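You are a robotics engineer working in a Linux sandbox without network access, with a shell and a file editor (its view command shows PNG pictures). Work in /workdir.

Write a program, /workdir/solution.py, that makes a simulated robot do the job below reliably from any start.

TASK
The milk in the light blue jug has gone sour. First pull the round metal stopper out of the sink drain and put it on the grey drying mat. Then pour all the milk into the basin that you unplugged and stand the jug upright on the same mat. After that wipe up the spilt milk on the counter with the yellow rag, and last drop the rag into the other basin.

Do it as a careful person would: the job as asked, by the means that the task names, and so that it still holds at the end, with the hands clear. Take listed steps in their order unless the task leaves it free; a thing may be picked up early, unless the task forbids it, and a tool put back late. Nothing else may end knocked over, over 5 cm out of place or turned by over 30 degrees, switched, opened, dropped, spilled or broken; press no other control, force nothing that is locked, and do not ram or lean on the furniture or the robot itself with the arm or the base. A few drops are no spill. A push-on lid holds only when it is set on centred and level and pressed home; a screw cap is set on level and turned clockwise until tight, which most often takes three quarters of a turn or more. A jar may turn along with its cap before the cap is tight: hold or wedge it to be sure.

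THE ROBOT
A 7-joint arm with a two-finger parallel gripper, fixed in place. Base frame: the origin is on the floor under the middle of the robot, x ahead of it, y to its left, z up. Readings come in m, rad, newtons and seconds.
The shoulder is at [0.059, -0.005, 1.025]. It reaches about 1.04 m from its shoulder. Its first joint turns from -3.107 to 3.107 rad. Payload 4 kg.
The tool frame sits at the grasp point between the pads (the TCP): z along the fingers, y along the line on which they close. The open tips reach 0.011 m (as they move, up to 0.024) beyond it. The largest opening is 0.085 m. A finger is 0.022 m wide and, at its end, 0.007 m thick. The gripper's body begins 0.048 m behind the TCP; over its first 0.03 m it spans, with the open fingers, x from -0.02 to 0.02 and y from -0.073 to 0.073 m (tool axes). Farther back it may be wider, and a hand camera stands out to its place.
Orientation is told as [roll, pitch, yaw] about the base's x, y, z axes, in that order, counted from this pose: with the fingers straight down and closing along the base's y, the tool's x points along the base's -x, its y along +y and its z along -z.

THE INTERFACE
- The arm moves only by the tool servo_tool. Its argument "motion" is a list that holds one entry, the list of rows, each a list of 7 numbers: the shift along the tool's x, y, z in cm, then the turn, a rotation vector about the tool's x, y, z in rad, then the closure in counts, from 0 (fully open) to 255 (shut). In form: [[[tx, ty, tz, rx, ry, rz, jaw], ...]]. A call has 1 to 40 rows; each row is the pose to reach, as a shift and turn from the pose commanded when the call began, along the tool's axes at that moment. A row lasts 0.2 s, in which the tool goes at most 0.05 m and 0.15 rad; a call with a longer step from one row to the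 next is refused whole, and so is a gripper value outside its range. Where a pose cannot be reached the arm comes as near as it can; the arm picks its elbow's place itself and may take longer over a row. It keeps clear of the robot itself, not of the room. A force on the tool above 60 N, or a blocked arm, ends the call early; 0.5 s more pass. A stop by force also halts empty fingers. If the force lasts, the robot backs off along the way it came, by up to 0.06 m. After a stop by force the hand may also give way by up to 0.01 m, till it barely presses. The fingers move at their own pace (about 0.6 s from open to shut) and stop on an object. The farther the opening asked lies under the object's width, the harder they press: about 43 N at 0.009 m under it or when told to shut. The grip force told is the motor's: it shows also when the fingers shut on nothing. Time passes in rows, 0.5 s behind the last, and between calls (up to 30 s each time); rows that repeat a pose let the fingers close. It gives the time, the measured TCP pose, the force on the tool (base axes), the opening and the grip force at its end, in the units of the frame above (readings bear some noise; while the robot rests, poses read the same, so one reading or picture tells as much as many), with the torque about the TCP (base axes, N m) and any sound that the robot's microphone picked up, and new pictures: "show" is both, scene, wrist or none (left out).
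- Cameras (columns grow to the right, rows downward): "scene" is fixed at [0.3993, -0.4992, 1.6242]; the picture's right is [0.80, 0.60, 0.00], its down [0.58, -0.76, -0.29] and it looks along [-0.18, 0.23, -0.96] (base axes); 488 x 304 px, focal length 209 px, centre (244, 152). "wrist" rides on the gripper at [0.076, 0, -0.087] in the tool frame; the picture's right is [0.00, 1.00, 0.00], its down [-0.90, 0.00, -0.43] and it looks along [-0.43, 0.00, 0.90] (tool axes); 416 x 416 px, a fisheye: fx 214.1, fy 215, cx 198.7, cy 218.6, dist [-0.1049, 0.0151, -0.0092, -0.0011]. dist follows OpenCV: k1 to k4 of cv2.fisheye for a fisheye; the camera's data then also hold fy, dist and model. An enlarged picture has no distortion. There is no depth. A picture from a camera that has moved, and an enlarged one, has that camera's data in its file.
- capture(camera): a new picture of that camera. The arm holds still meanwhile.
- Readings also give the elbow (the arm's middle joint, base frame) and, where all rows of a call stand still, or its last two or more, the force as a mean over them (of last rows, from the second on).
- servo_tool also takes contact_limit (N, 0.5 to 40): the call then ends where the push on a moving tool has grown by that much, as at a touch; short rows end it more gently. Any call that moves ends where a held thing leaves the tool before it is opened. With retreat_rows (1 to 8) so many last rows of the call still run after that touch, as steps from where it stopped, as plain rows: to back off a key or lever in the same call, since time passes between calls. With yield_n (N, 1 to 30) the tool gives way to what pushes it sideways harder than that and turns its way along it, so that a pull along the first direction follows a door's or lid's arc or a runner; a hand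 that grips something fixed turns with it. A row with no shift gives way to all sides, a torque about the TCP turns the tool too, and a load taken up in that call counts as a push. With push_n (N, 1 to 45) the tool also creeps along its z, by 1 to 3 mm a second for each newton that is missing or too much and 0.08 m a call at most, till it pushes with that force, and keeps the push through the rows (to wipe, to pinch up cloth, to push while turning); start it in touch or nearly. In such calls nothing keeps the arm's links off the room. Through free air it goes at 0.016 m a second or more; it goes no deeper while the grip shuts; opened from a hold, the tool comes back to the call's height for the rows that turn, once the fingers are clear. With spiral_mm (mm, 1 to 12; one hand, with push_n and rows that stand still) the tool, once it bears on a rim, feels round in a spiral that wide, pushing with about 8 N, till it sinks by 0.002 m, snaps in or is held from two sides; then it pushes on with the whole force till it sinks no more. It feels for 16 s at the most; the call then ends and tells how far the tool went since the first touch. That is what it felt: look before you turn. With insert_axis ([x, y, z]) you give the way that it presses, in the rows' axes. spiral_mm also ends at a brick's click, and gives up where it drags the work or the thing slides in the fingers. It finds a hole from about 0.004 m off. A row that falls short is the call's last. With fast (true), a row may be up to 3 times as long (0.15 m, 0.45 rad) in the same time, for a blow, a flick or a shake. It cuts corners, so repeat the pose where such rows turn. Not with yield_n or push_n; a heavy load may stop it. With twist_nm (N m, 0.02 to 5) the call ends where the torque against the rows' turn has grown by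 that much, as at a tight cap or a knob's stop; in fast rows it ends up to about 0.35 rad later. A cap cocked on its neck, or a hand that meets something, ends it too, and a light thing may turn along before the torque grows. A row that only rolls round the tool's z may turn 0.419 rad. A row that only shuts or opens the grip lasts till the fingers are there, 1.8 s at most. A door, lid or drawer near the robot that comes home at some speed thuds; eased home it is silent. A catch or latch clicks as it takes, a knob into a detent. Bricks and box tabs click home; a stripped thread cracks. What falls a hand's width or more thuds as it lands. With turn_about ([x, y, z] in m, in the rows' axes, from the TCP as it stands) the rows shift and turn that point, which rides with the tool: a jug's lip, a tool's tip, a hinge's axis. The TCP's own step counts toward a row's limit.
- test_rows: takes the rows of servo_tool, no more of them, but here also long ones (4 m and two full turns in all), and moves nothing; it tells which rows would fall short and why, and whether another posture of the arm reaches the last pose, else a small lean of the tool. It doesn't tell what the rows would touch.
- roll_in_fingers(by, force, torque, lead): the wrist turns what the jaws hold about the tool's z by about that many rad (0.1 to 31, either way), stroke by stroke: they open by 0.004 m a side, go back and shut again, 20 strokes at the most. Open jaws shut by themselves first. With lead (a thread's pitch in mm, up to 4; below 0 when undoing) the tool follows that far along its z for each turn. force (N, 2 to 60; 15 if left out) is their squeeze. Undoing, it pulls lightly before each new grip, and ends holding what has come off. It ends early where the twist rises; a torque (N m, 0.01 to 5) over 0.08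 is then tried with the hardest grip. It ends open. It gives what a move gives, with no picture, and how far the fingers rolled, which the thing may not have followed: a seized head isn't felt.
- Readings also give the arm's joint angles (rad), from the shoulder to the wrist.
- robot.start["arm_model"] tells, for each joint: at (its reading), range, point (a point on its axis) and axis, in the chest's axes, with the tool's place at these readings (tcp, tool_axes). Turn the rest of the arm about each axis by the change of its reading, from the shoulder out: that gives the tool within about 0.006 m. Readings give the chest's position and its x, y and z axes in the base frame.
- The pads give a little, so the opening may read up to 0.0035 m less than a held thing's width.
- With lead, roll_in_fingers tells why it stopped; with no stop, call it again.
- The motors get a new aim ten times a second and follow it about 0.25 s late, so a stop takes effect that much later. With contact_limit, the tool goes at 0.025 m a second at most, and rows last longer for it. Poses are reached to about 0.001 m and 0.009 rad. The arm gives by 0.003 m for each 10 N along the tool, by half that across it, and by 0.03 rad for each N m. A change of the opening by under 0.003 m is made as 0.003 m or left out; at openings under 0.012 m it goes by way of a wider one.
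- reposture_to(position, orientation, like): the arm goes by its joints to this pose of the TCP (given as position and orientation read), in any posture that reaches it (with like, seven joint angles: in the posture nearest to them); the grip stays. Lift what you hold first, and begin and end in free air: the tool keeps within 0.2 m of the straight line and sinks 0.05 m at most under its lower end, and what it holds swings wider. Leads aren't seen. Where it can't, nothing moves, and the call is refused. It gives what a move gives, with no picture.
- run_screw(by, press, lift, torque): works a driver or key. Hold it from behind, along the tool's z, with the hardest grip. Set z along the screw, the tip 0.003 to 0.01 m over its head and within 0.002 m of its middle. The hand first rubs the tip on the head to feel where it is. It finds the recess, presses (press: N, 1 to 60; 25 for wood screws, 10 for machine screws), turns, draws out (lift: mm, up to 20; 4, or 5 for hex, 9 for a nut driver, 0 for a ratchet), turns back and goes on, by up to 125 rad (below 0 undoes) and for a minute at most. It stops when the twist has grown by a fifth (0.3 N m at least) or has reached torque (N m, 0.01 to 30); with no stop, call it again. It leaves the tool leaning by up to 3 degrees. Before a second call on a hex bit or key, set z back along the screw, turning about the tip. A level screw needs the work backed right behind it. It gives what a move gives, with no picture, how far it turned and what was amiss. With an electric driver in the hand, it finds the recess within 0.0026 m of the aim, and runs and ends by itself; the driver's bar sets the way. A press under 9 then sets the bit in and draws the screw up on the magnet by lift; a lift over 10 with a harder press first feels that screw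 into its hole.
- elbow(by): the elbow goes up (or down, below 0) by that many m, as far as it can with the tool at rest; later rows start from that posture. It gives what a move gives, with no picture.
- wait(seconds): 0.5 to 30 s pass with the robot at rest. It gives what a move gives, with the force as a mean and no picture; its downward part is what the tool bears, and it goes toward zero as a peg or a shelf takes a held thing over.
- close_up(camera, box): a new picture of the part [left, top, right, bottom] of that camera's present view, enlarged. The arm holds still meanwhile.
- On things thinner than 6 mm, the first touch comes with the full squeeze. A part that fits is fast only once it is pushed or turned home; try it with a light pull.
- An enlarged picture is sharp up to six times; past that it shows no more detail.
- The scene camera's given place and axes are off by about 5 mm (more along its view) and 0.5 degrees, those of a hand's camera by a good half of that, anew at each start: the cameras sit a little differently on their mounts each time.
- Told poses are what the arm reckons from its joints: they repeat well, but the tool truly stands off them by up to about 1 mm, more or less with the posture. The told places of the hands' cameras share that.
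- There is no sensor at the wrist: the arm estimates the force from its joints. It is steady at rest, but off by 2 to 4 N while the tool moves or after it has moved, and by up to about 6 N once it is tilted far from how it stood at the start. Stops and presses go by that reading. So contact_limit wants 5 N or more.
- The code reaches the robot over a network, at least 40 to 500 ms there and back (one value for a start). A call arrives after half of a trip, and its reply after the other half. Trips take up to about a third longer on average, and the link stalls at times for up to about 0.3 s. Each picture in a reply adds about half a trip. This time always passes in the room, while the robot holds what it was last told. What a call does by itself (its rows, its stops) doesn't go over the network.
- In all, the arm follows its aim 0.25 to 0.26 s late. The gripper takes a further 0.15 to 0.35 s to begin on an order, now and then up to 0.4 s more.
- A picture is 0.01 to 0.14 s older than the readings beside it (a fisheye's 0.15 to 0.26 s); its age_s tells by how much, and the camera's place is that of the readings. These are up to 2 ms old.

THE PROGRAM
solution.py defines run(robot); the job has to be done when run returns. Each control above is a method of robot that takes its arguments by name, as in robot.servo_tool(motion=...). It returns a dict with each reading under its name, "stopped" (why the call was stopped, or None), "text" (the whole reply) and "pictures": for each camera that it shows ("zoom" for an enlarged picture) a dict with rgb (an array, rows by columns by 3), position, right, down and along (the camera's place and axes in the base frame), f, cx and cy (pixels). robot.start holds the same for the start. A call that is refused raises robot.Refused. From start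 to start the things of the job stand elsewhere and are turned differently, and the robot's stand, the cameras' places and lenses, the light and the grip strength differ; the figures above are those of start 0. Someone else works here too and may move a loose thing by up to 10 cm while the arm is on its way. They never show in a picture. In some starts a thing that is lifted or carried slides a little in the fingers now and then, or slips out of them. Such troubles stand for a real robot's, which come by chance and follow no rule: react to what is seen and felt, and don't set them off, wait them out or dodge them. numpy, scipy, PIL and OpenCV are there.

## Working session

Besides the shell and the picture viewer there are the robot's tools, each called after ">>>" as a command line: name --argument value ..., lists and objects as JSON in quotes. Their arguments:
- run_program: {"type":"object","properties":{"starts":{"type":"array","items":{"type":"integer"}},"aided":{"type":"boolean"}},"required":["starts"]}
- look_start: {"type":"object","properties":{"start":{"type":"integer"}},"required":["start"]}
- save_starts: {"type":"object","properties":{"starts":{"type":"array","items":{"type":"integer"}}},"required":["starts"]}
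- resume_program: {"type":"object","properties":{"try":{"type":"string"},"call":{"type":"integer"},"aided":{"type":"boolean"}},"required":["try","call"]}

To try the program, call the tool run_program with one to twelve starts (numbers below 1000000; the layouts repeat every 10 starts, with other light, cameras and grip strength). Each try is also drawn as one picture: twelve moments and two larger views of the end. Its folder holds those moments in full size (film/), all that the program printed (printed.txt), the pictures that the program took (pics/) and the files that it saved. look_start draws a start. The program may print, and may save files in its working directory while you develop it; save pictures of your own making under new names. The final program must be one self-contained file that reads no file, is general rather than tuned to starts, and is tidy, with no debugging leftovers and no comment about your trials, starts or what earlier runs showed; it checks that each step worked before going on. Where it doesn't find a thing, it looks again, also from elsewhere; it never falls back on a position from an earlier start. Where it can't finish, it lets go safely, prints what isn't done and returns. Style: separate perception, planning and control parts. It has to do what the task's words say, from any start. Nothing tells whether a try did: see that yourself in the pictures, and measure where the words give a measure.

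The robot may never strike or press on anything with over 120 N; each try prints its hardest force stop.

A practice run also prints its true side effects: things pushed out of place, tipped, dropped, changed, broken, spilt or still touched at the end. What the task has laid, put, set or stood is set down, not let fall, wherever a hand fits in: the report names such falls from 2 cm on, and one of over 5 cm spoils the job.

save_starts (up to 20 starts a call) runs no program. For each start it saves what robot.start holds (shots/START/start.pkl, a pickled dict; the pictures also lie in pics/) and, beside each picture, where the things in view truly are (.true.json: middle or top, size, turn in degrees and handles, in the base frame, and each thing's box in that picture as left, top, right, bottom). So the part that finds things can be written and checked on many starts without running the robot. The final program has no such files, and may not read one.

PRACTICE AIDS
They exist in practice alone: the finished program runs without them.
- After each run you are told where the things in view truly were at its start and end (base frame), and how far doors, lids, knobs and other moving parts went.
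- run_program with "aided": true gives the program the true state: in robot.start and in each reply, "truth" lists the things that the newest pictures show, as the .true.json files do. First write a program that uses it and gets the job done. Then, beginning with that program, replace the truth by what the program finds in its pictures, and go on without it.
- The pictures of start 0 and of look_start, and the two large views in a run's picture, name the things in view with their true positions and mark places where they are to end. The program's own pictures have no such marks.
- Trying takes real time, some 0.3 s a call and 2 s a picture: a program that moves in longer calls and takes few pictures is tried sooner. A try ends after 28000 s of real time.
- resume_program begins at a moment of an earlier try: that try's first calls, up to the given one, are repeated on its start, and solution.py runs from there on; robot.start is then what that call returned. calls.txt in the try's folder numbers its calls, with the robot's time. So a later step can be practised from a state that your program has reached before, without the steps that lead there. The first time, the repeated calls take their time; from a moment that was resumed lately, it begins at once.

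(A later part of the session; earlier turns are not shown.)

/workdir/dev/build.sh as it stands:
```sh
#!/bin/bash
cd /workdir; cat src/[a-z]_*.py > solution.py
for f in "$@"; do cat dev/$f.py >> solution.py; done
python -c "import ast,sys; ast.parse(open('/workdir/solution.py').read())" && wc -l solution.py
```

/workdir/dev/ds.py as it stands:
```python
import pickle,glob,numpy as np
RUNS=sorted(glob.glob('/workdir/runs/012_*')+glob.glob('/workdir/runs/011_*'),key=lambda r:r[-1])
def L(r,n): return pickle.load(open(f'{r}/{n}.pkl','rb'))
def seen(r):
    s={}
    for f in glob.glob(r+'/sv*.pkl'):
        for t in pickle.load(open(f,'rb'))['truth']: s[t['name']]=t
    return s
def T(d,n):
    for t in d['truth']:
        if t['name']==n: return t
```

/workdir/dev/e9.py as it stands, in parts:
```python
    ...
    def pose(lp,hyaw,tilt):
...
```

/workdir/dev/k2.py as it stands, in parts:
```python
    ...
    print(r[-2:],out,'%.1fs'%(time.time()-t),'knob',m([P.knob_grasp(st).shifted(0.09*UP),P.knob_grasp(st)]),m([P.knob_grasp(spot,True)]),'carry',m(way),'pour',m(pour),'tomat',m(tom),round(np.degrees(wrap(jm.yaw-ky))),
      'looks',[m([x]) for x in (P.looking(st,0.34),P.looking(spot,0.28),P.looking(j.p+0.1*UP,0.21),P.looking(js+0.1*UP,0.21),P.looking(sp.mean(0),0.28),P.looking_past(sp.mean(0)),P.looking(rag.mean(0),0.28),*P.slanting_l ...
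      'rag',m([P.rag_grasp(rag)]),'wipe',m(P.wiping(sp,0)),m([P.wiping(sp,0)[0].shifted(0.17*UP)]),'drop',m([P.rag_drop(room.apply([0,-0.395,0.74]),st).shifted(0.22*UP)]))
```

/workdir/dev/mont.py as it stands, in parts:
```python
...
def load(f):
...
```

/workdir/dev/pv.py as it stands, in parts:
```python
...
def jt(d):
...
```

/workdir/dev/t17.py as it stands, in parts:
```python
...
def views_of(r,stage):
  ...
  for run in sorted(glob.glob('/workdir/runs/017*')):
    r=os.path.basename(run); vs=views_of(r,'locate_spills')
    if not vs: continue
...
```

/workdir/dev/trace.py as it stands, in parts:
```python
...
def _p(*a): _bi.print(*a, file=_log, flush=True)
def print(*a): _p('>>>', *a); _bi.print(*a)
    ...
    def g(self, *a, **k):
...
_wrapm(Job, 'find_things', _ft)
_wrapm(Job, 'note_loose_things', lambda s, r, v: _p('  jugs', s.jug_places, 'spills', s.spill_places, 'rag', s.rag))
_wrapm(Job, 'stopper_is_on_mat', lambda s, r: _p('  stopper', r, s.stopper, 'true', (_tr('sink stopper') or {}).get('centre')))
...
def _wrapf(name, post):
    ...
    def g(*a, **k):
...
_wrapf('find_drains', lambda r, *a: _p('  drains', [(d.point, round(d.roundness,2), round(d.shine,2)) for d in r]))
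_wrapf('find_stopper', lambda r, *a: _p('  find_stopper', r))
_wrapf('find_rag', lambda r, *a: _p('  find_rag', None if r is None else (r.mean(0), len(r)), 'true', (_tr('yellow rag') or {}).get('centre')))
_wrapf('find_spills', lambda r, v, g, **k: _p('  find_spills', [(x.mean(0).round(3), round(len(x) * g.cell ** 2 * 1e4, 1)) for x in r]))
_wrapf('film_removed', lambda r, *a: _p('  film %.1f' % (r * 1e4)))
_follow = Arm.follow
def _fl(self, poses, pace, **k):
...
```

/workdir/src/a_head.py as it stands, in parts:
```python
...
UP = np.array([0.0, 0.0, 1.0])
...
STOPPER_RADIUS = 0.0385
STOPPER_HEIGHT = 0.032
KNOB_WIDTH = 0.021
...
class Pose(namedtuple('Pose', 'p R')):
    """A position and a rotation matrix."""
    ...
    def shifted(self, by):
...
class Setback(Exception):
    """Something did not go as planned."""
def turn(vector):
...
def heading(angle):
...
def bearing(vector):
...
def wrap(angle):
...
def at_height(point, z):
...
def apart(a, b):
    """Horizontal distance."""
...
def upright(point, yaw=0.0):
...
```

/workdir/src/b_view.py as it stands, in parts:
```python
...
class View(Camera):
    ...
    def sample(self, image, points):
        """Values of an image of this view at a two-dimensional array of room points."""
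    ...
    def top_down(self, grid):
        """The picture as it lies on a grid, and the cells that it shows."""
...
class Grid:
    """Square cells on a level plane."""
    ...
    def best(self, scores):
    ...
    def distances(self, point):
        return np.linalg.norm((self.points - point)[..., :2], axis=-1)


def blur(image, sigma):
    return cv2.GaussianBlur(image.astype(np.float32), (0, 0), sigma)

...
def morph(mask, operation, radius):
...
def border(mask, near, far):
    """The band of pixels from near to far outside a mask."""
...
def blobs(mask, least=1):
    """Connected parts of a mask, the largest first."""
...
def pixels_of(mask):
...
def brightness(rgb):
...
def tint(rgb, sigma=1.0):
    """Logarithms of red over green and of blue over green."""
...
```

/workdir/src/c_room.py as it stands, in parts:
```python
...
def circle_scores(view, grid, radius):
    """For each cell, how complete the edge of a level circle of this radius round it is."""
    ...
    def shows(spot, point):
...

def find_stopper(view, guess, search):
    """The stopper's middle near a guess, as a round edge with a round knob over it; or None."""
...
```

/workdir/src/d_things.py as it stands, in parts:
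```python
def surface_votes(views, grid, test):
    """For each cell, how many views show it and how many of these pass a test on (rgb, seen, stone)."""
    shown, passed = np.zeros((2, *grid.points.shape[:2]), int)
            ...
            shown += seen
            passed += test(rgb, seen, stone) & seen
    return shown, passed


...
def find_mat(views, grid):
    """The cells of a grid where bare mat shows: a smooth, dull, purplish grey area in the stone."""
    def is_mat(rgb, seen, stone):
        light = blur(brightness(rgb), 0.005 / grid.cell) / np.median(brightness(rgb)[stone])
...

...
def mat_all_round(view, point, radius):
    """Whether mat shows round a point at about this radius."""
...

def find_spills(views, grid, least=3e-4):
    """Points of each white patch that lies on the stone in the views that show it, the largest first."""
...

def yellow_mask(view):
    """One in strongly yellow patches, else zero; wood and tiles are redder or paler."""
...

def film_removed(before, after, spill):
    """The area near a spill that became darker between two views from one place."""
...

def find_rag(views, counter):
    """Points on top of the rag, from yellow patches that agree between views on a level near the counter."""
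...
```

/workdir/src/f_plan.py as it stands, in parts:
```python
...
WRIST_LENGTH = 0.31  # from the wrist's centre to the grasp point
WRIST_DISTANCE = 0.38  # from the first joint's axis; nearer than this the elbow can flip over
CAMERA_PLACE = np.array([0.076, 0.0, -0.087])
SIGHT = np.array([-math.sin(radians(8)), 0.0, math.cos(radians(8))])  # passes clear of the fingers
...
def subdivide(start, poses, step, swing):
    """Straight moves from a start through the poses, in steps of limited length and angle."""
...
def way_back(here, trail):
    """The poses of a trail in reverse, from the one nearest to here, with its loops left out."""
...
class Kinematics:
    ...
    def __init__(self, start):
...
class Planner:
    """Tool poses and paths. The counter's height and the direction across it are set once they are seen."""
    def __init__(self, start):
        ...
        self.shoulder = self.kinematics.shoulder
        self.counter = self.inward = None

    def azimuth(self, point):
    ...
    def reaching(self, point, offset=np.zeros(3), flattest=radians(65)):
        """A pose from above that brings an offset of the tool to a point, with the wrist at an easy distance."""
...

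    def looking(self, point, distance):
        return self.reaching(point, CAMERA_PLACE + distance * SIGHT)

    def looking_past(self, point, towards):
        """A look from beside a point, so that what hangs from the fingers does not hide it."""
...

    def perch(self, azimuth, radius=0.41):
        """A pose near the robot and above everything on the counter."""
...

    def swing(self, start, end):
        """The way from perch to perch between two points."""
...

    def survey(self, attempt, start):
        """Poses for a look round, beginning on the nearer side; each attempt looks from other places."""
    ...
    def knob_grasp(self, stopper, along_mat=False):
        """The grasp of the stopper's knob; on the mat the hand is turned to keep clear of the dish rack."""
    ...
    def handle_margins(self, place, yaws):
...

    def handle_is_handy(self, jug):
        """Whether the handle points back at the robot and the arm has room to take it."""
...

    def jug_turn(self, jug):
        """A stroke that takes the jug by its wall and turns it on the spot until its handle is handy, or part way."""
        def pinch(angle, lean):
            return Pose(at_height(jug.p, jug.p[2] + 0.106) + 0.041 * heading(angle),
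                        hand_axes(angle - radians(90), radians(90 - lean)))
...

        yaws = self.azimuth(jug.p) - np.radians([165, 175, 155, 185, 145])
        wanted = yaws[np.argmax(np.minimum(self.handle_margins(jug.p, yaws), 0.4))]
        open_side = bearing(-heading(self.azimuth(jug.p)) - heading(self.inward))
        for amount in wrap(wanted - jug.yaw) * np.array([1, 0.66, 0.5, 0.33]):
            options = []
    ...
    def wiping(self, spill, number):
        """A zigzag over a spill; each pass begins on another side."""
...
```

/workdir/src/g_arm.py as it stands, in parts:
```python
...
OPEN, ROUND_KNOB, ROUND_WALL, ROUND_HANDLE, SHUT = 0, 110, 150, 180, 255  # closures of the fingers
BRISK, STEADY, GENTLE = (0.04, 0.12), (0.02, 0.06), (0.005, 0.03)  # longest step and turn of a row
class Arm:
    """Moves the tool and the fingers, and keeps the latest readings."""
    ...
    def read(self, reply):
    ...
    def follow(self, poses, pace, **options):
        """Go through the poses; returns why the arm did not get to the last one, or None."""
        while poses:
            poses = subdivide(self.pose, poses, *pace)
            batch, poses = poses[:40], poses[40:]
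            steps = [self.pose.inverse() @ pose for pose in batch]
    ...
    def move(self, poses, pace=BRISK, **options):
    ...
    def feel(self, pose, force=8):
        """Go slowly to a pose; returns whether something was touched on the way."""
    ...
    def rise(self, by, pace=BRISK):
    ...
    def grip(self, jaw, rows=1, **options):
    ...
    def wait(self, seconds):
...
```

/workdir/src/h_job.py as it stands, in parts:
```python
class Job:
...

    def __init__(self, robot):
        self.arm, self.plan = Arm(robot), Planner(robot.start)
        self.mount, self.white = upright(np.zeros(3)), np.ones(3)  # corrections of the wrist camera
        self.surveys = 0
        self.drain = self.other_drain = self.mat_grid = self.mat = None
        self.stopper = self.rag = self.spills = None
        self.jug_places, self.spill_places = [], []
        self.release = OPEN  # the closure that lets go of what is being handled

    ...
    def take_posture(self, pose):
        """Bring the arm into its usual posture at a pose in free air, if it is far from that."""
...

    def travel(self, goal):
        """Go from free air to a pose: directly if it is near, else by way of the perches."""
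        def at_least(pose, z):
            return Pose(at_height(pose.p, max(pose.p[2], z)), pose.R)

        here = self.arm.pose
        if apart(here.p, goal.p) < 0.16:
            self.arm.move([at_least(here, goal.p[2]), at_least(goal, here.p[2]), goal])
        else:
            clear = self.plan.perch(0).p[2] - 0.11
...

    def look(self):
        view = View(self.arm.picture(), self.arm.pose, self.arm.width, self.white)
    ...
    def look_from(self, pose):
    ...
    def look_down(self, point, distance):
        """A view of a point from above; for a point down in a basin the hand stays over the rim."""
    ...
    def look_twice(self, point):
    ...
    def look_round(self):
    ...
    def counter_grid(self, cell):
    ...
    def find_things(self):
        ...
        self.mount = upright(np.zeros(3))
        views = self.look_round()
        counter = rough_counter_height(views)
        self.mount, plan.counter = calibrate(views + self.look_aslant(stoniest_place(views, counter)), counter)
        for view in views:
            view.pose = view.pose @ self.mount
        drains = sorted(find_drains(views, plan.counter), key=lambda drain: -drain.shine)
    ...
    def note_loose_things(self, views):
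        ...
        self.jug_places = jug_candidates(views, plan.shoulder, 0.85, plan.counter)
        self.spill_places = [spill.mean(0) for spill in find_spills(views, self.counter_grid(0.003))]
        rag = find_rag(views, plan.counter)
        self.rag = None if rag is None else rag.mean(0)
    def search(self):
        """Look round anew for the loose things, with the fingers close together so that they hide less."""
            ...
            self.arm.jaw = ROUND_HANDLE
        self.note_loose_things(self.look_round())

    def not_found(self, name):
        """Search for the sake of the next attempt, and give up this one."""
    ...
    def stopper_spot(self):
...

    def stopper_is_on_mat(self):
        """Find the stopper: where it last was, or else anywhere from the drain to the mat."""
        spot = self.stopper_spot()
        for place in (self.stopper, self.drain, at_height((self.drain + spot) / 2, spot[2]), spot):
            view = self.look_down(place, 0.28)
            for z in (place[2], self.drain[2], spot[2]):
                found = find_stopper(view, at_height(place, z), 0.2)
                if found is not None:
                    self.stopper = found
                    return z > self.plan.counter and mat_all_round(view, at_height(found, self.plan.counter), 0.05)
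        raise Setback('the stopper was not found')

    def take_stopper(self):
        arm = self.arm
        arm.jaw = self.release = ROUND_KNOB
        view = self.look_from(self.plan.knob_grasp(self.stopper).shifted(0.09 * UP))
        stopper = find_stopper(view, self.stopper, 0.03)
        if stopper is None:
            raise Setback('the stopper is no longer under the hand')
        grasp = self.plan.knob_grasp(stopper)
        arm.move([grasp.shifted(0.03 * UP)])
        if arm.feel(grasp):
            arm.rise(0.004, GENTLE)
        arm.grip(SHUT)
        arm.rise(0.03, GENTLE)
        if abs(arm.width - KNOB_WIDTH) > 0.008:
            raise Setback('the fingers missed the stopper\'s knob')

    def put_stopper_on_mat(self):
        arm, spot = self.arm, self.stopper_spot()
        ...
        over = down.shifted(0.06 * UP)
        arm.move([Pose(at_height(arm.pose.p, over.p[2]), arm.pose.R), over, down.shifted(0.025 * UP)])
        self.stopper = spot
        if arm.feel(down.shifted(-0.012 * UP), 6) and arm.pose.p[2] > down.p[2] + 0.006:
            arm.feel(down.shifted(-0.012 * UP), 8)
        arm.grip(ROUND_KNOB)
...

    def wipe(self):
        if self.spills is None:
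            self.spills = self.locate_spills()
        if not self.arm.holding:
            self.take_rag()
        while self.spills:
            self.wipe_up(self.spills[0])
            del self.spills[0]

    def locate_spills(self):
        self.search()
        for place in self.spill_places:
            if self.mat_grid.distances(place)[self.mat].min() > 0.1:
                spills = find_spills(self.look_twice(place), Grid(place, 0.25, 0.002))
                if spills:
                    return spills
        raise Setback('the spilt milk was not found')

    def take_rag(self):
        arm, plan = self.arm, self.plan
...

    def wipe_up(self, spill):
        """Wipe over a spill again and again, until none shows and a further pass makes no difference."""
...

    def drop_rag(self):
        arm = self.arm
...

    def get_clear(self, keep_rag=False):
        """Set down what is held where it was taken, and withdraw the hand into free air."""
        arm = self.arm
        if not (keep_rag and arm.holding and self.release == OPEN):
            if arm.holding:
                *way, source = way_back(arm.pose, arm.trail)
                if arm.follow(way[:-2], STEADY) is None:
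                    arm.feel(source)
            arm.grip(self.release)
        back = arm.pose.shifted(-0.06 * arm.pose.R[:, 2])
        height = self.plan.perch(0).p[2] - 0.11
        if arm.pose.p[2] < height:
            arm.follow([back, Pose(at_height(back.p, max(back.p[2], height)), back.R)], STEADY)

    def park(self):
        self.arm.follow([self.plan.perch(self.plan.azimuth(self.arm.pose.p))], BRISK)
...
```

```bash
cd /workdir && cat > dev/ed.py <<'EOF'
def sub(f,a,b):
    f='/workdir/'+f; s=open(f).read(); assert s.count(a)==1,(f,a[:60],s.count(a)); open(f,'w').write(s.replace(a,b))
def between(f,a,b,new):
    f='/workdir/'+f; s=open(f).read(); i=s.index(a); j=s.index(b,i) if b else len(s); open(f,'w').write(s[:i]+new+s[j:])
EOF
cd dev && python - <<'EOF'
from ed import *
between('src/c_room.py','def find_stopper',None,'''def find_stopper(view, guess, search, least):
    """The stopper's middle near a guess, as a round edge with a round knob over it, if it scores enough."""
    half = search + STOPPER_RADIUS + 0.005
    grid = Grid(guess, half, 0.001)
    rim = circle_scores(view, grid, STOPPER_RADIUS)
    knob = circle_scores(view, Grid(guess + UP * STOPPER_HEIGHT / 2, half, 0.001), KNOB_WIDTH / 2)
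    near_rim, near_knob = ndimage.maximum_filter(rim, 5), ndimage.maximum_filter(knob, 7)
    score = (2 * near_rim + near_knob) / 3 * (near_knob > 0.27)
    if score.max() < least:
        return None
    return grid.best(np.where(score > 0.95 * score.max(), rim + knob, -1))


''')
between('src/d_things.py','def find_spills','def yellow_mask','''def white_patches(views, grid, least):
    """Masks of the patches that are much whiter than the stone in most views, the largest first."""
    def is_white(rgb, stone):
        red, blue = tint(rgb, 0.002 / grid.cell)
        light = blur(brightness(rgb), 0.002 / grid.cell) / np.median(brightness(rgb)[stone])
        return morph((light > 1.7) & (red - blue < 0.22) & (blue - red < 0.4), cv2.MORPH_OPEN, 0.004 / grid.cell)

    shown, passed = surface_votes(views, grid, is_white)
    return blobs((passed >= 2) & (passed >= 0.55 * shown), least / grid.cell ** 2)


def find_spill(views, grid):
    """Points of the largest compact white patch that has bare stone all round it, or None."""
    shown, stony = surface_votes(views, grid, lambda rgb, stone: stone)
    for patch in white_patches(views, grid, 10e-4):
        around = border(patch, 0.015 / grid.cell, 0.04 / grid.cell)
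        short, long = np.sqrt(np.linalg.eigvalsh(np.cov(pixels_of(patch).T)))
        if stony[around].sum() > 0.8 * shown[around].sum() and long < 3 * short:
            return grid.points[patch]
    return None


def milk_left(views, spill):
    """Points of the white patches on or next to a spill that two views agree on, as glints do not."""
    grid = Grid(spill.mean(0), 0.15, 0.002)
    near = grid.distances_to(spill) < 0.025
    return [grid.points[patch & near] for patch in white_patches(views, grid, 1e-4) if near[patch].mean() > 0.5]


''')
between('src/d_things.py','def film_removed','def find_rag','''def darkening(before, after, spill):
    """How much more the place of a spill darkened than the stone round it, between two views from one place."""
    grid = Grid(spill.mean(0), 0.16, 0.002)
    distance, clear, logs = grid.distances_to(spill), True, []
    for view in (before, after):
        rgb, seen = view.top_down(grid)
        rag = view.sample(yellow_mask(view), grid.points) > 0
        clear = clear & seen & ~morph(rag, cv2.MORPH_DILATE, 0.015 / grid.cell)
        logs.append(np.log(blur(rgb[..., 2], 1.0) + 6.0))
    change = blur((logs[0] - logs[1]) * clear, 3.0) / np.maximum(blur(clear, 3.0), 0.1)
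    inside, around = change[clear & (distance < 0.01)], change[clear & (abs(distance - 0.05) < 0.02)]
    return np.percentile(inside, 80) - np.percentile(around, 70) if inside.size and around.size else 0.0


''')
sub('src/d_things.py','a test on (rgb, seen, stone)','a test on (rgb, stone)')
sub('src/d_things.py','test(rgb, seen, stone) & seen','test(rgb, stone) & seen')
sub('src/d_things.py','def is_mat(rgb, seen, stone)','def is_mat(rgb, stone)')
sub('src/b_view.py','''        return np.linalg.norm((self.points - point)[..., :2], axis=-1)
''','''        return np.linalg.norm((self.points - point)[..., :2], axis=-1)

    def distances_to(self, points):
        return spatial.cKDTree(points).query(self.points)[0]
''')
# planning
sub('src/f_plan.py','''CAMERA_PLACE =''','''WRIST_REACH = 0.72  # from the shoulder, with the elbow still slightly bent
CAMERA_PLACE =''')
sub('src/f_plan.py','''    def looking(self, point, distance):''','''    def within_reach(self, pose):
        """The pose, with the hand leaning towards the shoulder if the wrist would otherwise be too far away."""
        out = pose.p - self.shoulder
        distance = np.linalg.norm(out)
        allowed = (distance ** 2 + WRIST_LENGTH ** 2 - WRIST_REACH ** 2) / (2 * distance * WRIST_LENGTH)
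        excess = math.acos(np.clip(pose.R[:, 2] @ out / distance, -1, 1)) - math.acos(np.clip(allowed, -1, 1))
        if excess <= 0:
            return pose
        axis = np.cross(pose.R[:, 2], out)
        return Pose(pose.p, turn(excess * axis / np.linalg.norm(axis)) @ pose.R)

    def roomy(self, pose):
        """The pose, shifted outward if the wrist would otherwise be too near to the first joint's axis."""
        wrist = pose.p - WRIST_LENGTH * pose.R[:, 2]
        return pose.shifted(max(0.0, WRIST_DISTANCE - apart(wrist, self.shoulder)) * heading(self.azimuth(wrist)))

    def transit(self, start, goal):
        """The way through free air between two poses: directly if they are near, else from perch to perch."""
        def at_least(pose, z):
            return Pose(at_height(pose.p, max(pose.p[2], z)), pose.R)

        if apart(start.p, goal.p) < 0.16:
            lift, swing, over = at_least(start, goal.p[2]), [], at_least(goal, start.p[2])
        else:
            first, last = self.azimuth(start.p), self.azimuth(goal.p)
            swing = [self.perch(azimuth) for azimuth in np.linspace(first, last, 2 + int(abs(last - first) / 0.08))]
            lift, over = at_least(start, self.clear_height), at_least(goal, self.clear_height)
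        approach = subdivide((swing or [lift])[-1], [over], 0.04, 0.12)
        return [lift] + swing, [self.roomy(pose) for pose in approach] + [goal]

    def looking(self, point, distance):''')
between('src/f_plan.py','    def swing(self','    def survey','')
sub('src/f_plan.py','''        self.counter = self.inward = None
''','''        self.clear_height = self.perch(0).p[2] - 0.11
        self.counter = self.inward = None
''')
between('src/f_plan.py','    def looking_past','    def perch','''    def looking_past(self, point, towards, back=0.06):
        """A look from beside a point, so that what hangs from the fingers does not hide it."""
        azimuth = self.azimuth(point)
        side = np.sign(self.azimuth(towards) - azimuth) * heading(azimuth + math.pi / 2)
        return self.reaching(at_height(point + 0.16 * side - back * heading(azimuth), self.counter + 0.22))

''')
between('src/f_plan.py','    def handle_is_handy','    def jug_turn','''    def handiest_yaw(self, place):
        """The direction of the handle, roughly back at the robot, in which the arm has most room to take it."""
        yaws = self.azimuth(place) - np.radians([165, 160, 170, 155, 175, 150, 145])
        return yaws[np.argmax(np.minimum(self.handle_margins(place, yaws), 0.3))]

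    def handle_is_handy(self, jug):
        off = abs(wrap(jug.yaw - self.handiest_yaw(jug.p)))
        return off < radians(5) or (off < radians(20) and self.handle_margins(jug.p, [jug.yaw])[0] > 0.18)

''')
sub('src/f_plan.py','''        yaws = self.azimuth(jug.p) - np.radians([165, 175, 155, 185, 145])
        wanted = yaws[np.argmax(np.minimum(self.handle_margins(jug.p, yaws), 0.4))]
''','')
sub('src/f_plan.py','wrap(wanted - jug.yaw)','wrap(self.handiest_yaw(jug.p) - jug.yaw)')
sub('src/f_plan.py','+ 0.041 * heading(angle)','+ 0.038 * heading(angle)')
# control
sub('src/g_arm.py','''    def __init__(self, robot):
        self.robot = robot
''','''    def __init__(self, robot, plan):
        self.robot, self.plan = robot, plan
''')
sub('src/g_arm.py','''            poses = subdivide(self.pose, poses, *pace)
''','''            poses = [self.plan.within_reach(pose) for pose in subdivide(self.pose, poses, *pace)]
            poses = subdivide(self.pose, poses, 0.045, 0.14)
''')
sub('src/h_job.py','''        self.arm, self.plan = Arm(robot), Planner(robot.start)
''','''        self.plan = Planner(robot.start)
        self.arm = Arm(robot, self.plan)
''')
between('src/h_job.py','    def travel(self','    def look(self','''    def travel(self, goal):
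        departure, arrival = self.plan.transit(self.arm.pose, goal)
        if len(departure) > 1:
            self.arm.move(departure)
            self.take_posture(departure[-1])
            departure = []
        self.arm.move(departure + arrival)

''')
sub('src/h_job.py','''        self.stopper = self.rag = self.spills = None
        self.jug_places, self.spill_places = [], []
''','''        self.stopper = self.rag = self.spill = None
        self.jug_places = []
''')
sub('src/h_job.py','''        self.spill_places = [spill.mean(0) for spill in find_spills(views, self.counter_grid(0.003))]
''','')
sub('src/h_job.py','''        self.note_loose_things(self.look_round())

''','''        views = self.look_round()
        self.note_loose_things(views)
        return views

''')
between('src/h_job.py','    def stopper_is_on_mat','    def put_stopper_on_mat','''    def stopper_is_on_mat(self):
        """Find the stopper: where it last was, or else anywhere from the mat to the drain."""
        spot = self.stopper_spot()
        for place in (self.stopper, at_height((self.drain + spot) / 2, spot[2]), self.drain, spot):
            view = self.look_down(place, 0.28)
            for z in sorted((self.drain[2], spot[2]), key=lambda z: abs(z - place[2])):
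                found = find_stopper(view, at_height(place, z), 0.2, least=0.69)
                if found is not None:
                    self.stopper = found
                    return z > self.plan.counter and mat_all_round(view, at_height(found, self.plan.counter), 0.05)
        raise Setback('the stopper was not found')

    def take_stopper(self):
        arm = self.arm
        arm.jaw = self.release = ROUND_KNOB
        view = self.look_from(self.plan.knob_grasp(self.stopper).shifted(0.09 * UP))
        stopper = find_stopper(view, self.stopper, 0.03, least=0.56)
        if stopper is None:
            raise Setback('the stopper is no longer under the hand')
        grasp = self.plan.knob_grasp(stopper)
        arm.move([grasp.shifted(0.03 * UP)])
        if arm.feel(grasp.shifted(-0.02 * UP)):
            arm.rise(0.005, GENTLE)
        arm.grip(SHUT)
        arm.rise(0.03, GENTLE)
        if abs(arm.width - KNOB_WIDTH) > 0.008:
            raise Setback('the fingers missed the stopper\\'s knob')

''')
sub('src/h_job.py','''        arm.move([Pose(at_height(arm.pose.p, over.p[2]), arm.pose.R), over, down.shifted(0.025 * UP)])
        self.stopper = spot
''','''        self.stopper = spot
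        arm.move([Pose(at_height(arm.pose.p, over.p[2]), arm.pose.R), over, down.shifted(0.025 * UP)])
''')
between('src/h_job.py','    def wipe(self','    def take_rag','''    def wipe(self):
        if self.spill is None:
            self.spill = self.locate_spill()
        if not self.arm.holding:
            self.take_rag()
        self.wipe_up()

    def locate_spill(self):
        spill = find_spill(self.search(), self.counter_grid(0.003))
        if spill is not None:
            spill = find_spill(self.look_twice(spill.mean(0)), Grid(spill.mean(0), 0.2, 0.002))
        if spill is None:
            raise Setback('the spilt milk was not found')
        return spill

''')
between('src/h_job.py','    def wipe_up','    def drop_rag','''    def wipe_up(self):
        """Wipe over the spill again and again, until a further pass makes no difference and no milk shows."""
        arm, plan = self.arm, self.plan
        middle = self.rag = self.spill.mean(0)
        watch = plan.looking_past(middle, self.drain)
        before = self.look_from(watch)
        for number in range(6):
            path = plan.wiping(self.spill, number)
            first = Pose(middle, path[0].R) if number == 0 else path[0]
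            arm.move([first.shifted(0.17 * UP), first.shifted(0.055 * UP)])
            arm.feel(first.shifted(0.015 * UP), 6)
            if number == 0:
                arm.wait(2)
            arm.move([Pose(at_height(pose.p, arm.pose.p[2]), pose.R) for pose in path], STEADY, push_n=5)
            arm.move([plan.reaching(at_height(arm.pose.p, watch.p[2])), watch])
            after = self.look()
            if not arm.holding:
                raise Setback('the rag slipped from the fingers')
            if number and darkening(before, after, self.spill) < 0.07:
                left = milk_left([after, self.look_from(plan.looking_past(middle, self.drain, 0.13))], self.spill)
                if not left:
                    return
                self.spill = np.concatenate([self.spill] + left)
            before = after
        raise Setback('milk still shows on the counter')

''')
between('src/h_job.py','    def get_clear','    def park','''    def get_clear(self, keep_rag=False):
        """Set down what is held where it was taken, and withdraw the hand into free air."""
        arm = self.arm
        if not (keep_rag and arm.holding and self.release == OPEN):
            if arm.holding:
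                *way, source = way_back(arm.pose, arm.trail)
                astray = arm.follow(way[:-2], STEADY)
                arm.feel(arm.pose.shifted(-0.3 * UP) if astray else source)
            arm.grip(self.release)
        back = arm.pose.shifted(-0.06 * arm.pose.R[:, 2])
        if arm.pose.p[2] < self.plan.clear_height:
            arm.follow([back, Pose(at_height(back.p, max(back.p[2], self.plan.clear_height)), back.R)], STEADY)

''')
sub('dev/trace.py',"s.jug_places, 'spills', s.spill_places, 'rag'","s.jug_places, 'rag'")
sub('dev/trace.py',"locate_spills'","locate_spill'")
between('dev/trace.py',"_wrapf('find_spills'","_follow =","""_wrapf('find_spill', lambda r, v, g: _p('  find_spill', None if r is None else (r.mean(0).round(3), round(len(r) * g.cell ** 2 * 1e4, 1))))
_wrapf('milk_left', lambda r, *a: _p('  milk_left', [(x.mean(0).round(3), len(x)) for x in r]))
_wrapf('darkening', lambda r, *a: _p('  darkening %.3f' % r))
""")
sub('dev/trace.py',"lambda r, *a: _p('  find_stopper', r)","lambda r, *a, **k: _p('  find_stopper', r)")
EOF
cat > t19.py <<'EOF'
from t17 import *
for run in sorted(glob.glob('/workdir/runs/017*')):
    r=os.path.basename(run); out=[]
    for st,se,le in (('stopper_is_on_mat',0.2,0.69),('take_stopper',0.03,0.56)):
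      for v in views_of(r,st)[:5]:
        t=T(v.d,'sink stopper'); aim=v.pose.p+ (Pose(v.d['p'],v.d['R']).R@SIGHT)*0.28; res=[]
        for z in (0.744,0.935):
            sight=Pose(v.d['p'],v.d['R']).R@SIGHT; aim=v.pose.p+sight*(z-v.pose.p[2])/sight[2]
            if v.pose.p[2]<z+0.1: continue
            f=find_stopper(v,aim if se>0.1 else at_height(v.d['p'],z),se,le)
            res.append('-' if f is None else '%.0f'%(1000*np.linalg.norm(f-t['centre'])))
        out.append(st[:4]+':'+'/'.join(res))
    vs=views_of(r,'locate_spills')
    if vs:
        a=find_spill(vs[:10],Grid(np.array([0.059,-0.005,0.915]),0.95,0.003)); b=find_spill(vs[10:12],Grid(a.mean(0),0.2,0.002))
        out.append('spill %s %.0f %s %.0f'%(a.mean(0)[:2],len(a)*0.09,b.mean(0)[:2],len(b)*0.04))
        ws=views_of(r,'wipe_up')[:6]
        out.append(' '.join('%.2f'%darkening(x,y,b) for x,y in zip(ws,ws[1:]) if apart(x.pose.p,y.pose.p)<0.01))
        out.append(str([len(x) for x in milk_left([ws[0],ws[0]],b)]))
    print(r[-2:],' '.join(out))
EOF
python t19.py; python k3.py >/dev/null; sed -i 's/P.looking_past(sp.mean(0))/P.looking_past(sp.mean(0),st),P.looking_past(sp.mean(0),st,0.13)/; s/,\*P.slanting_looks(j.p))/)/; s/P.rag_grasp(rag)/P.rag_grasp(rag,[st])/' k2.py; python k2.py
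```

```text
30 stop:3/- stop:-/- stop:-/- stop:-/- stop:-/- take:3 take:- take:- take:- take:-
31 stop:5/- stop:-/1 take:6 spill [0.089 0.619] 72 [0.089 0.619] 70 1.59 0.22 0.03 [1667]
32 stop:3/- stop:3/- stop:-/1 take:4 spill [0.428 0.237] 67 [0.428 0.237] 65 1.26 0.18 0.03 -0.00 [1605]
33 stop:4/- stop:5/- stop:-/- stop:-/3 take:5 spill [0.188 0.517] 69 [0.188 0.517] 70 1.48 0.27 0.01 -0.00 0.01 [1738]
34 stop:3/- stop:-/3 take:3 spill [0.427 0.309] 73 [0.427 0.308] 71 1.36 0.16 0.00 [1744]
35 stop:2/- stop:-/1 take:6 spill [0.088 0.717] 69 [0.088 0.718] 68 1.44 [1627]
36 stop:4/- stop:-/2 take:3 spill [0.356 0.308] 72 [0.357 0.308] 70 1.57 0.29 -0.00 0.00 0.01 [1735]
37 stop:5/- stop:-/- stop:-/- stop:-/4 stop:-/- take:4 take:-/3 spill [0.088 0.419] 69 [0.088 0.419] 69 1.48 0.21 0.02 [1711]
38 stop:4/- stop:-/3 take:3 spill [0.084 0.621] 65 [0.084 0.621] 64 1.42 0.26 0.01 [1531]
39 stop:3/- stop:-/2 take:4 spill [0.036 0.368] 67 [0.036 0.368] 64 1.79 0.22 0.00 0.00 0.01 [1607]
[ 0.06  -0.     1.025] (array([[-1.014,  0.202,  0.675,  1.111, -0.145,  1.773,  0.136],
       [-0.004,  0.188,  0.   ,  1.094, -0.   ,  1.763,  0.004],
       [ 1.031,  0.243, -0.675,  1.076,  0.173,  1.774, -0.142]]), array([0.252, 0.238, 0.268]))
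20 [1, 2, 2, 2, 2, 1, 1, 0, 1, 1, 1, 1] 2.4s knob 0.43 0.37 carry 0.31 pour 0.41 tomat 0.37 -100 looks [0.34, 0.21, 0.21, 0.24, 0.22, 0.21, 0.16, 0.24] rag 0.77 wipe 0.3 0.11 drop 0.45
21 [1, 1, 1, 2, 2, 2, 1, 1, 1, 1, 1, 1] 2.4s knob 0.27 0.73 carry 0.32 pour 0.05 tomat 0.54 -90 looks [0.32, 0.26, 0.26, 0.56, 0.3, 0.44, 0.26, 0.21] rag 0.55 wipe 0.72 0.57 drop 0.29
22 [1, 2, 2, 2, 2, 1, 1, 0, 1, 1, 1, 1] 2.5s knob 0.5 0.58 carry 0.43 pour 0.42 tomat 0.49 -90 looks [0.36, 0.22, 0.21, 0.46, 0.22, 0.21, 0.21, 0.24] rag 0.74 wipe 0.3 0.11 drop 0.5
23 [1, 1, 1, 2, 2, 2, 1, 1, 1, 0, 1, 1] 2.5s knob 0.48 0.75 carry 0.36 pour 0.2 tomat 0.62 -90 looks [0.39, 0.3, 0.27, 0.63, 0.26, 0.24, 0.23, 0.23] rag 0.8 wipe 0.51 0.32 drop 0.64
t4 [1, 2, 2, 2, 2, 1, 1, 1, 0, 1, 1, 1] 2.5s knob 0.37 0.58 carry 0.43 pour 0.35 tomat 0.37 -90 looks [0.32, 0.22, 0.22, 0.49, 0.23, 0.21, 0.21, 0.22] rag 0.71 wipe 0.36 0.17 drop 0.57
25 [1, -1, 2, 2, 2, 2, -1, 1, 1, 1, 0, 1] 4.1s knob 0.35 0.41 carry 0.31 pour 0.03 tomat 0.54 -90 looks [0.34, 0.53, 0.55, 0.19, 0.54, 0.57, 0.51, 0.21] rag 0.54 wipe 0.21 0.4 drop 0.2
26 [1, 2, 2, 2, 2, 1, 1, 1, 1, 1, 1, 1] 2.8s knob 0.32 0.37 carry 0.3 pour 0.34 tomat 0.37 -100 looks [0.31, 0.21, 0.22, 0.25, 0.23, 0.21, 0.21, 0.22] rag 0.68 wipe 0.32 0.13 drop 0.58
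27 [1, 1, 1, 2, 2, 2, 1, 1, 1, 1, 1, 1] 2.7s knob 0.26 0.47 carry 0.35 pour 0.14 tomat 0.46 -100 looks [0.31, 0.23, 0.25, 0.3, 0.26, 0.24, 0.23, 0.22] rag 0.7 wipe 0.36 0.14 drop 0.61
t8 [1, 1, 2, 2, 2, 2, 1, 1, 1, 0, 1, 1] 2.7s knob 0.27 0.77 carry 0.29 pour 0.05 tomat 0.54 -90 looks [0.32, 0.29, 0.38, 0.57, 0.3, 0.44, 0.26, 0.21] rag 0.55 wipe 0.72 0.57 drop 0.29
29 [1, 1, 1, 2, 2, 2, 1, 1, 1, 0, 1, 1] 2.4s knob 0.18 0.3 carry 0.25 pour 0.14 tomat 0.32 -100 looks [0.3, 0.22, 0.24, 0.23, 0.27, 0.24, 0.17, 0.21] rag 0.68 wipe 0.37 0.15 drop 0.57
```

```bash
cd /workdir/dev && cat > k4.py <<'EOF'
from pv import *
st0=pickle.load(open('/workdir/shots/0/start.pkl','rb'))
P=Planner(st0); P.counter=0.915; K=P.kinematics
for r in RUNS:
    s=seen(r); st=np.array(s['sink stopper']['centre']); ky=radians(s['washing-up sink']['yaw']); P.inward=ky
    j=jt(dict(truth=list(s.values()))); out=[]
    for a in range(0,360,45):
        p=j.p+0.1*heading(radians(a)+ky); res=''
        for dy in (0,-40,40):
            jj=upright(p,j.yaw+radians(dy)); n=0
            try:
                while not P.handle_is_handy(jj) and n<5:
                    S=P.jug_turn(jj); jj=upright(p,jj.yaw+wrap(bearing(S[-1].p-p)-bearing(S[1].p-p))); n+=1
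                res+=str(n)
            except Setback: res+='X'
        out.append('r%.2f %s m%.2f'%(apart(p,P.shoulder),res,P.handle_margins(p,[P.handiest_yaw(p)])[0]))
    print(r[-2:],' | '.join(out))
EOF
python k4.py; cd ..; dev/build.sh trace
```

```text
20 r0.51 212 m0.33 | r0.55 212 m0.33 | r0.55 212 m0.39 | r0.50 112 m0.35 | r0.42 112 m0.30 | r0.36 322 m0.19 | r0.37 212 m0.22 | r0.43 212 m0.30
21 r0.62 111 m0.35 | r0.67 11X m0.34 | r0.68 11X m0.31 | r0.63 111 m0.39 | r0.56 111 m0.36 | r0.49 111 m0.35 | r0.48 111 m0.32 | r0.54 111 m0.35
22 r0.55 112 m0.36 | r0.59 111 m0.35 | r0.58 111 m0.32 | r0.53 111 m0.38 | r0.45 111 m0.35 | r0.40 111 m0.28 | r0.41 111 m0.29 | r0.48 112 m0.34
23 r0.66 11X m0.38 | r0.71 21X m0.37 | r0.70 11X m0.34 | r0.66 112 m0.31 | r0.58 111 m0.41 | r0.52 111 m0.32 | r0.52 111 m0.35 | r0.58 111 m0.38
t4 r0.56 110 m0.34 | r0.60 110 m0.32 | r0.60 121 m0.40 | r0.56 121 m0.36 | r0.48 121 m0.34 | r0.42 121 m0.30 | r0.42 110 m0.31 | r0.48 110 m0.32
25 r0.74 111 m0.35 | r0.80 121 m0.36 | r0.81 1X1 m0.35 | r0.77 1X1 m0.31 | r0.70 121 m0.38 | r0.63 121 m0.39 | r0.62 111 m0.31 | r0.67 111 m0.34
26 r0.42 222 m0.32 | r0.47 222 m0.36 | r0.48 212 m0.34 | r0.44 212 m0.30 | r0.37 212 m0.16 | r0.30 X3X m0.02 | r0.29 X3X m0.03 | r0.35 433 m0.18
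27 r0.55 111 m0.36 | r0.60 011 m0.34 | r0.61 011 m0.31 | r0.56 011 m0.38 | r0.49 011 m0.34 | r0.42 111 m0.22 | r0.42 111 m0.23 | r0.48 111 m0.35
t8 r0.69 2X2 m0.37 | r0.74 2X2 m0.36 | r0.75 2X2 m0.34 | r0.70 222 m0.30 | r0.63 212 m0.40 | r0.56 222 m0.30 | r0.56 222 m0.34 | r0.62 222 m0.36
29 r0.48 222 m0.36 | r0.53 212 m0.34 | r0.53 212 m0.31 | r0.49 212 m0.34 | r0.41 212 m0.15 | r0.35 X32 m-0.01 | r0.35 333 m0.05 | r0.41 222 m0.23
1516 solution.py
```

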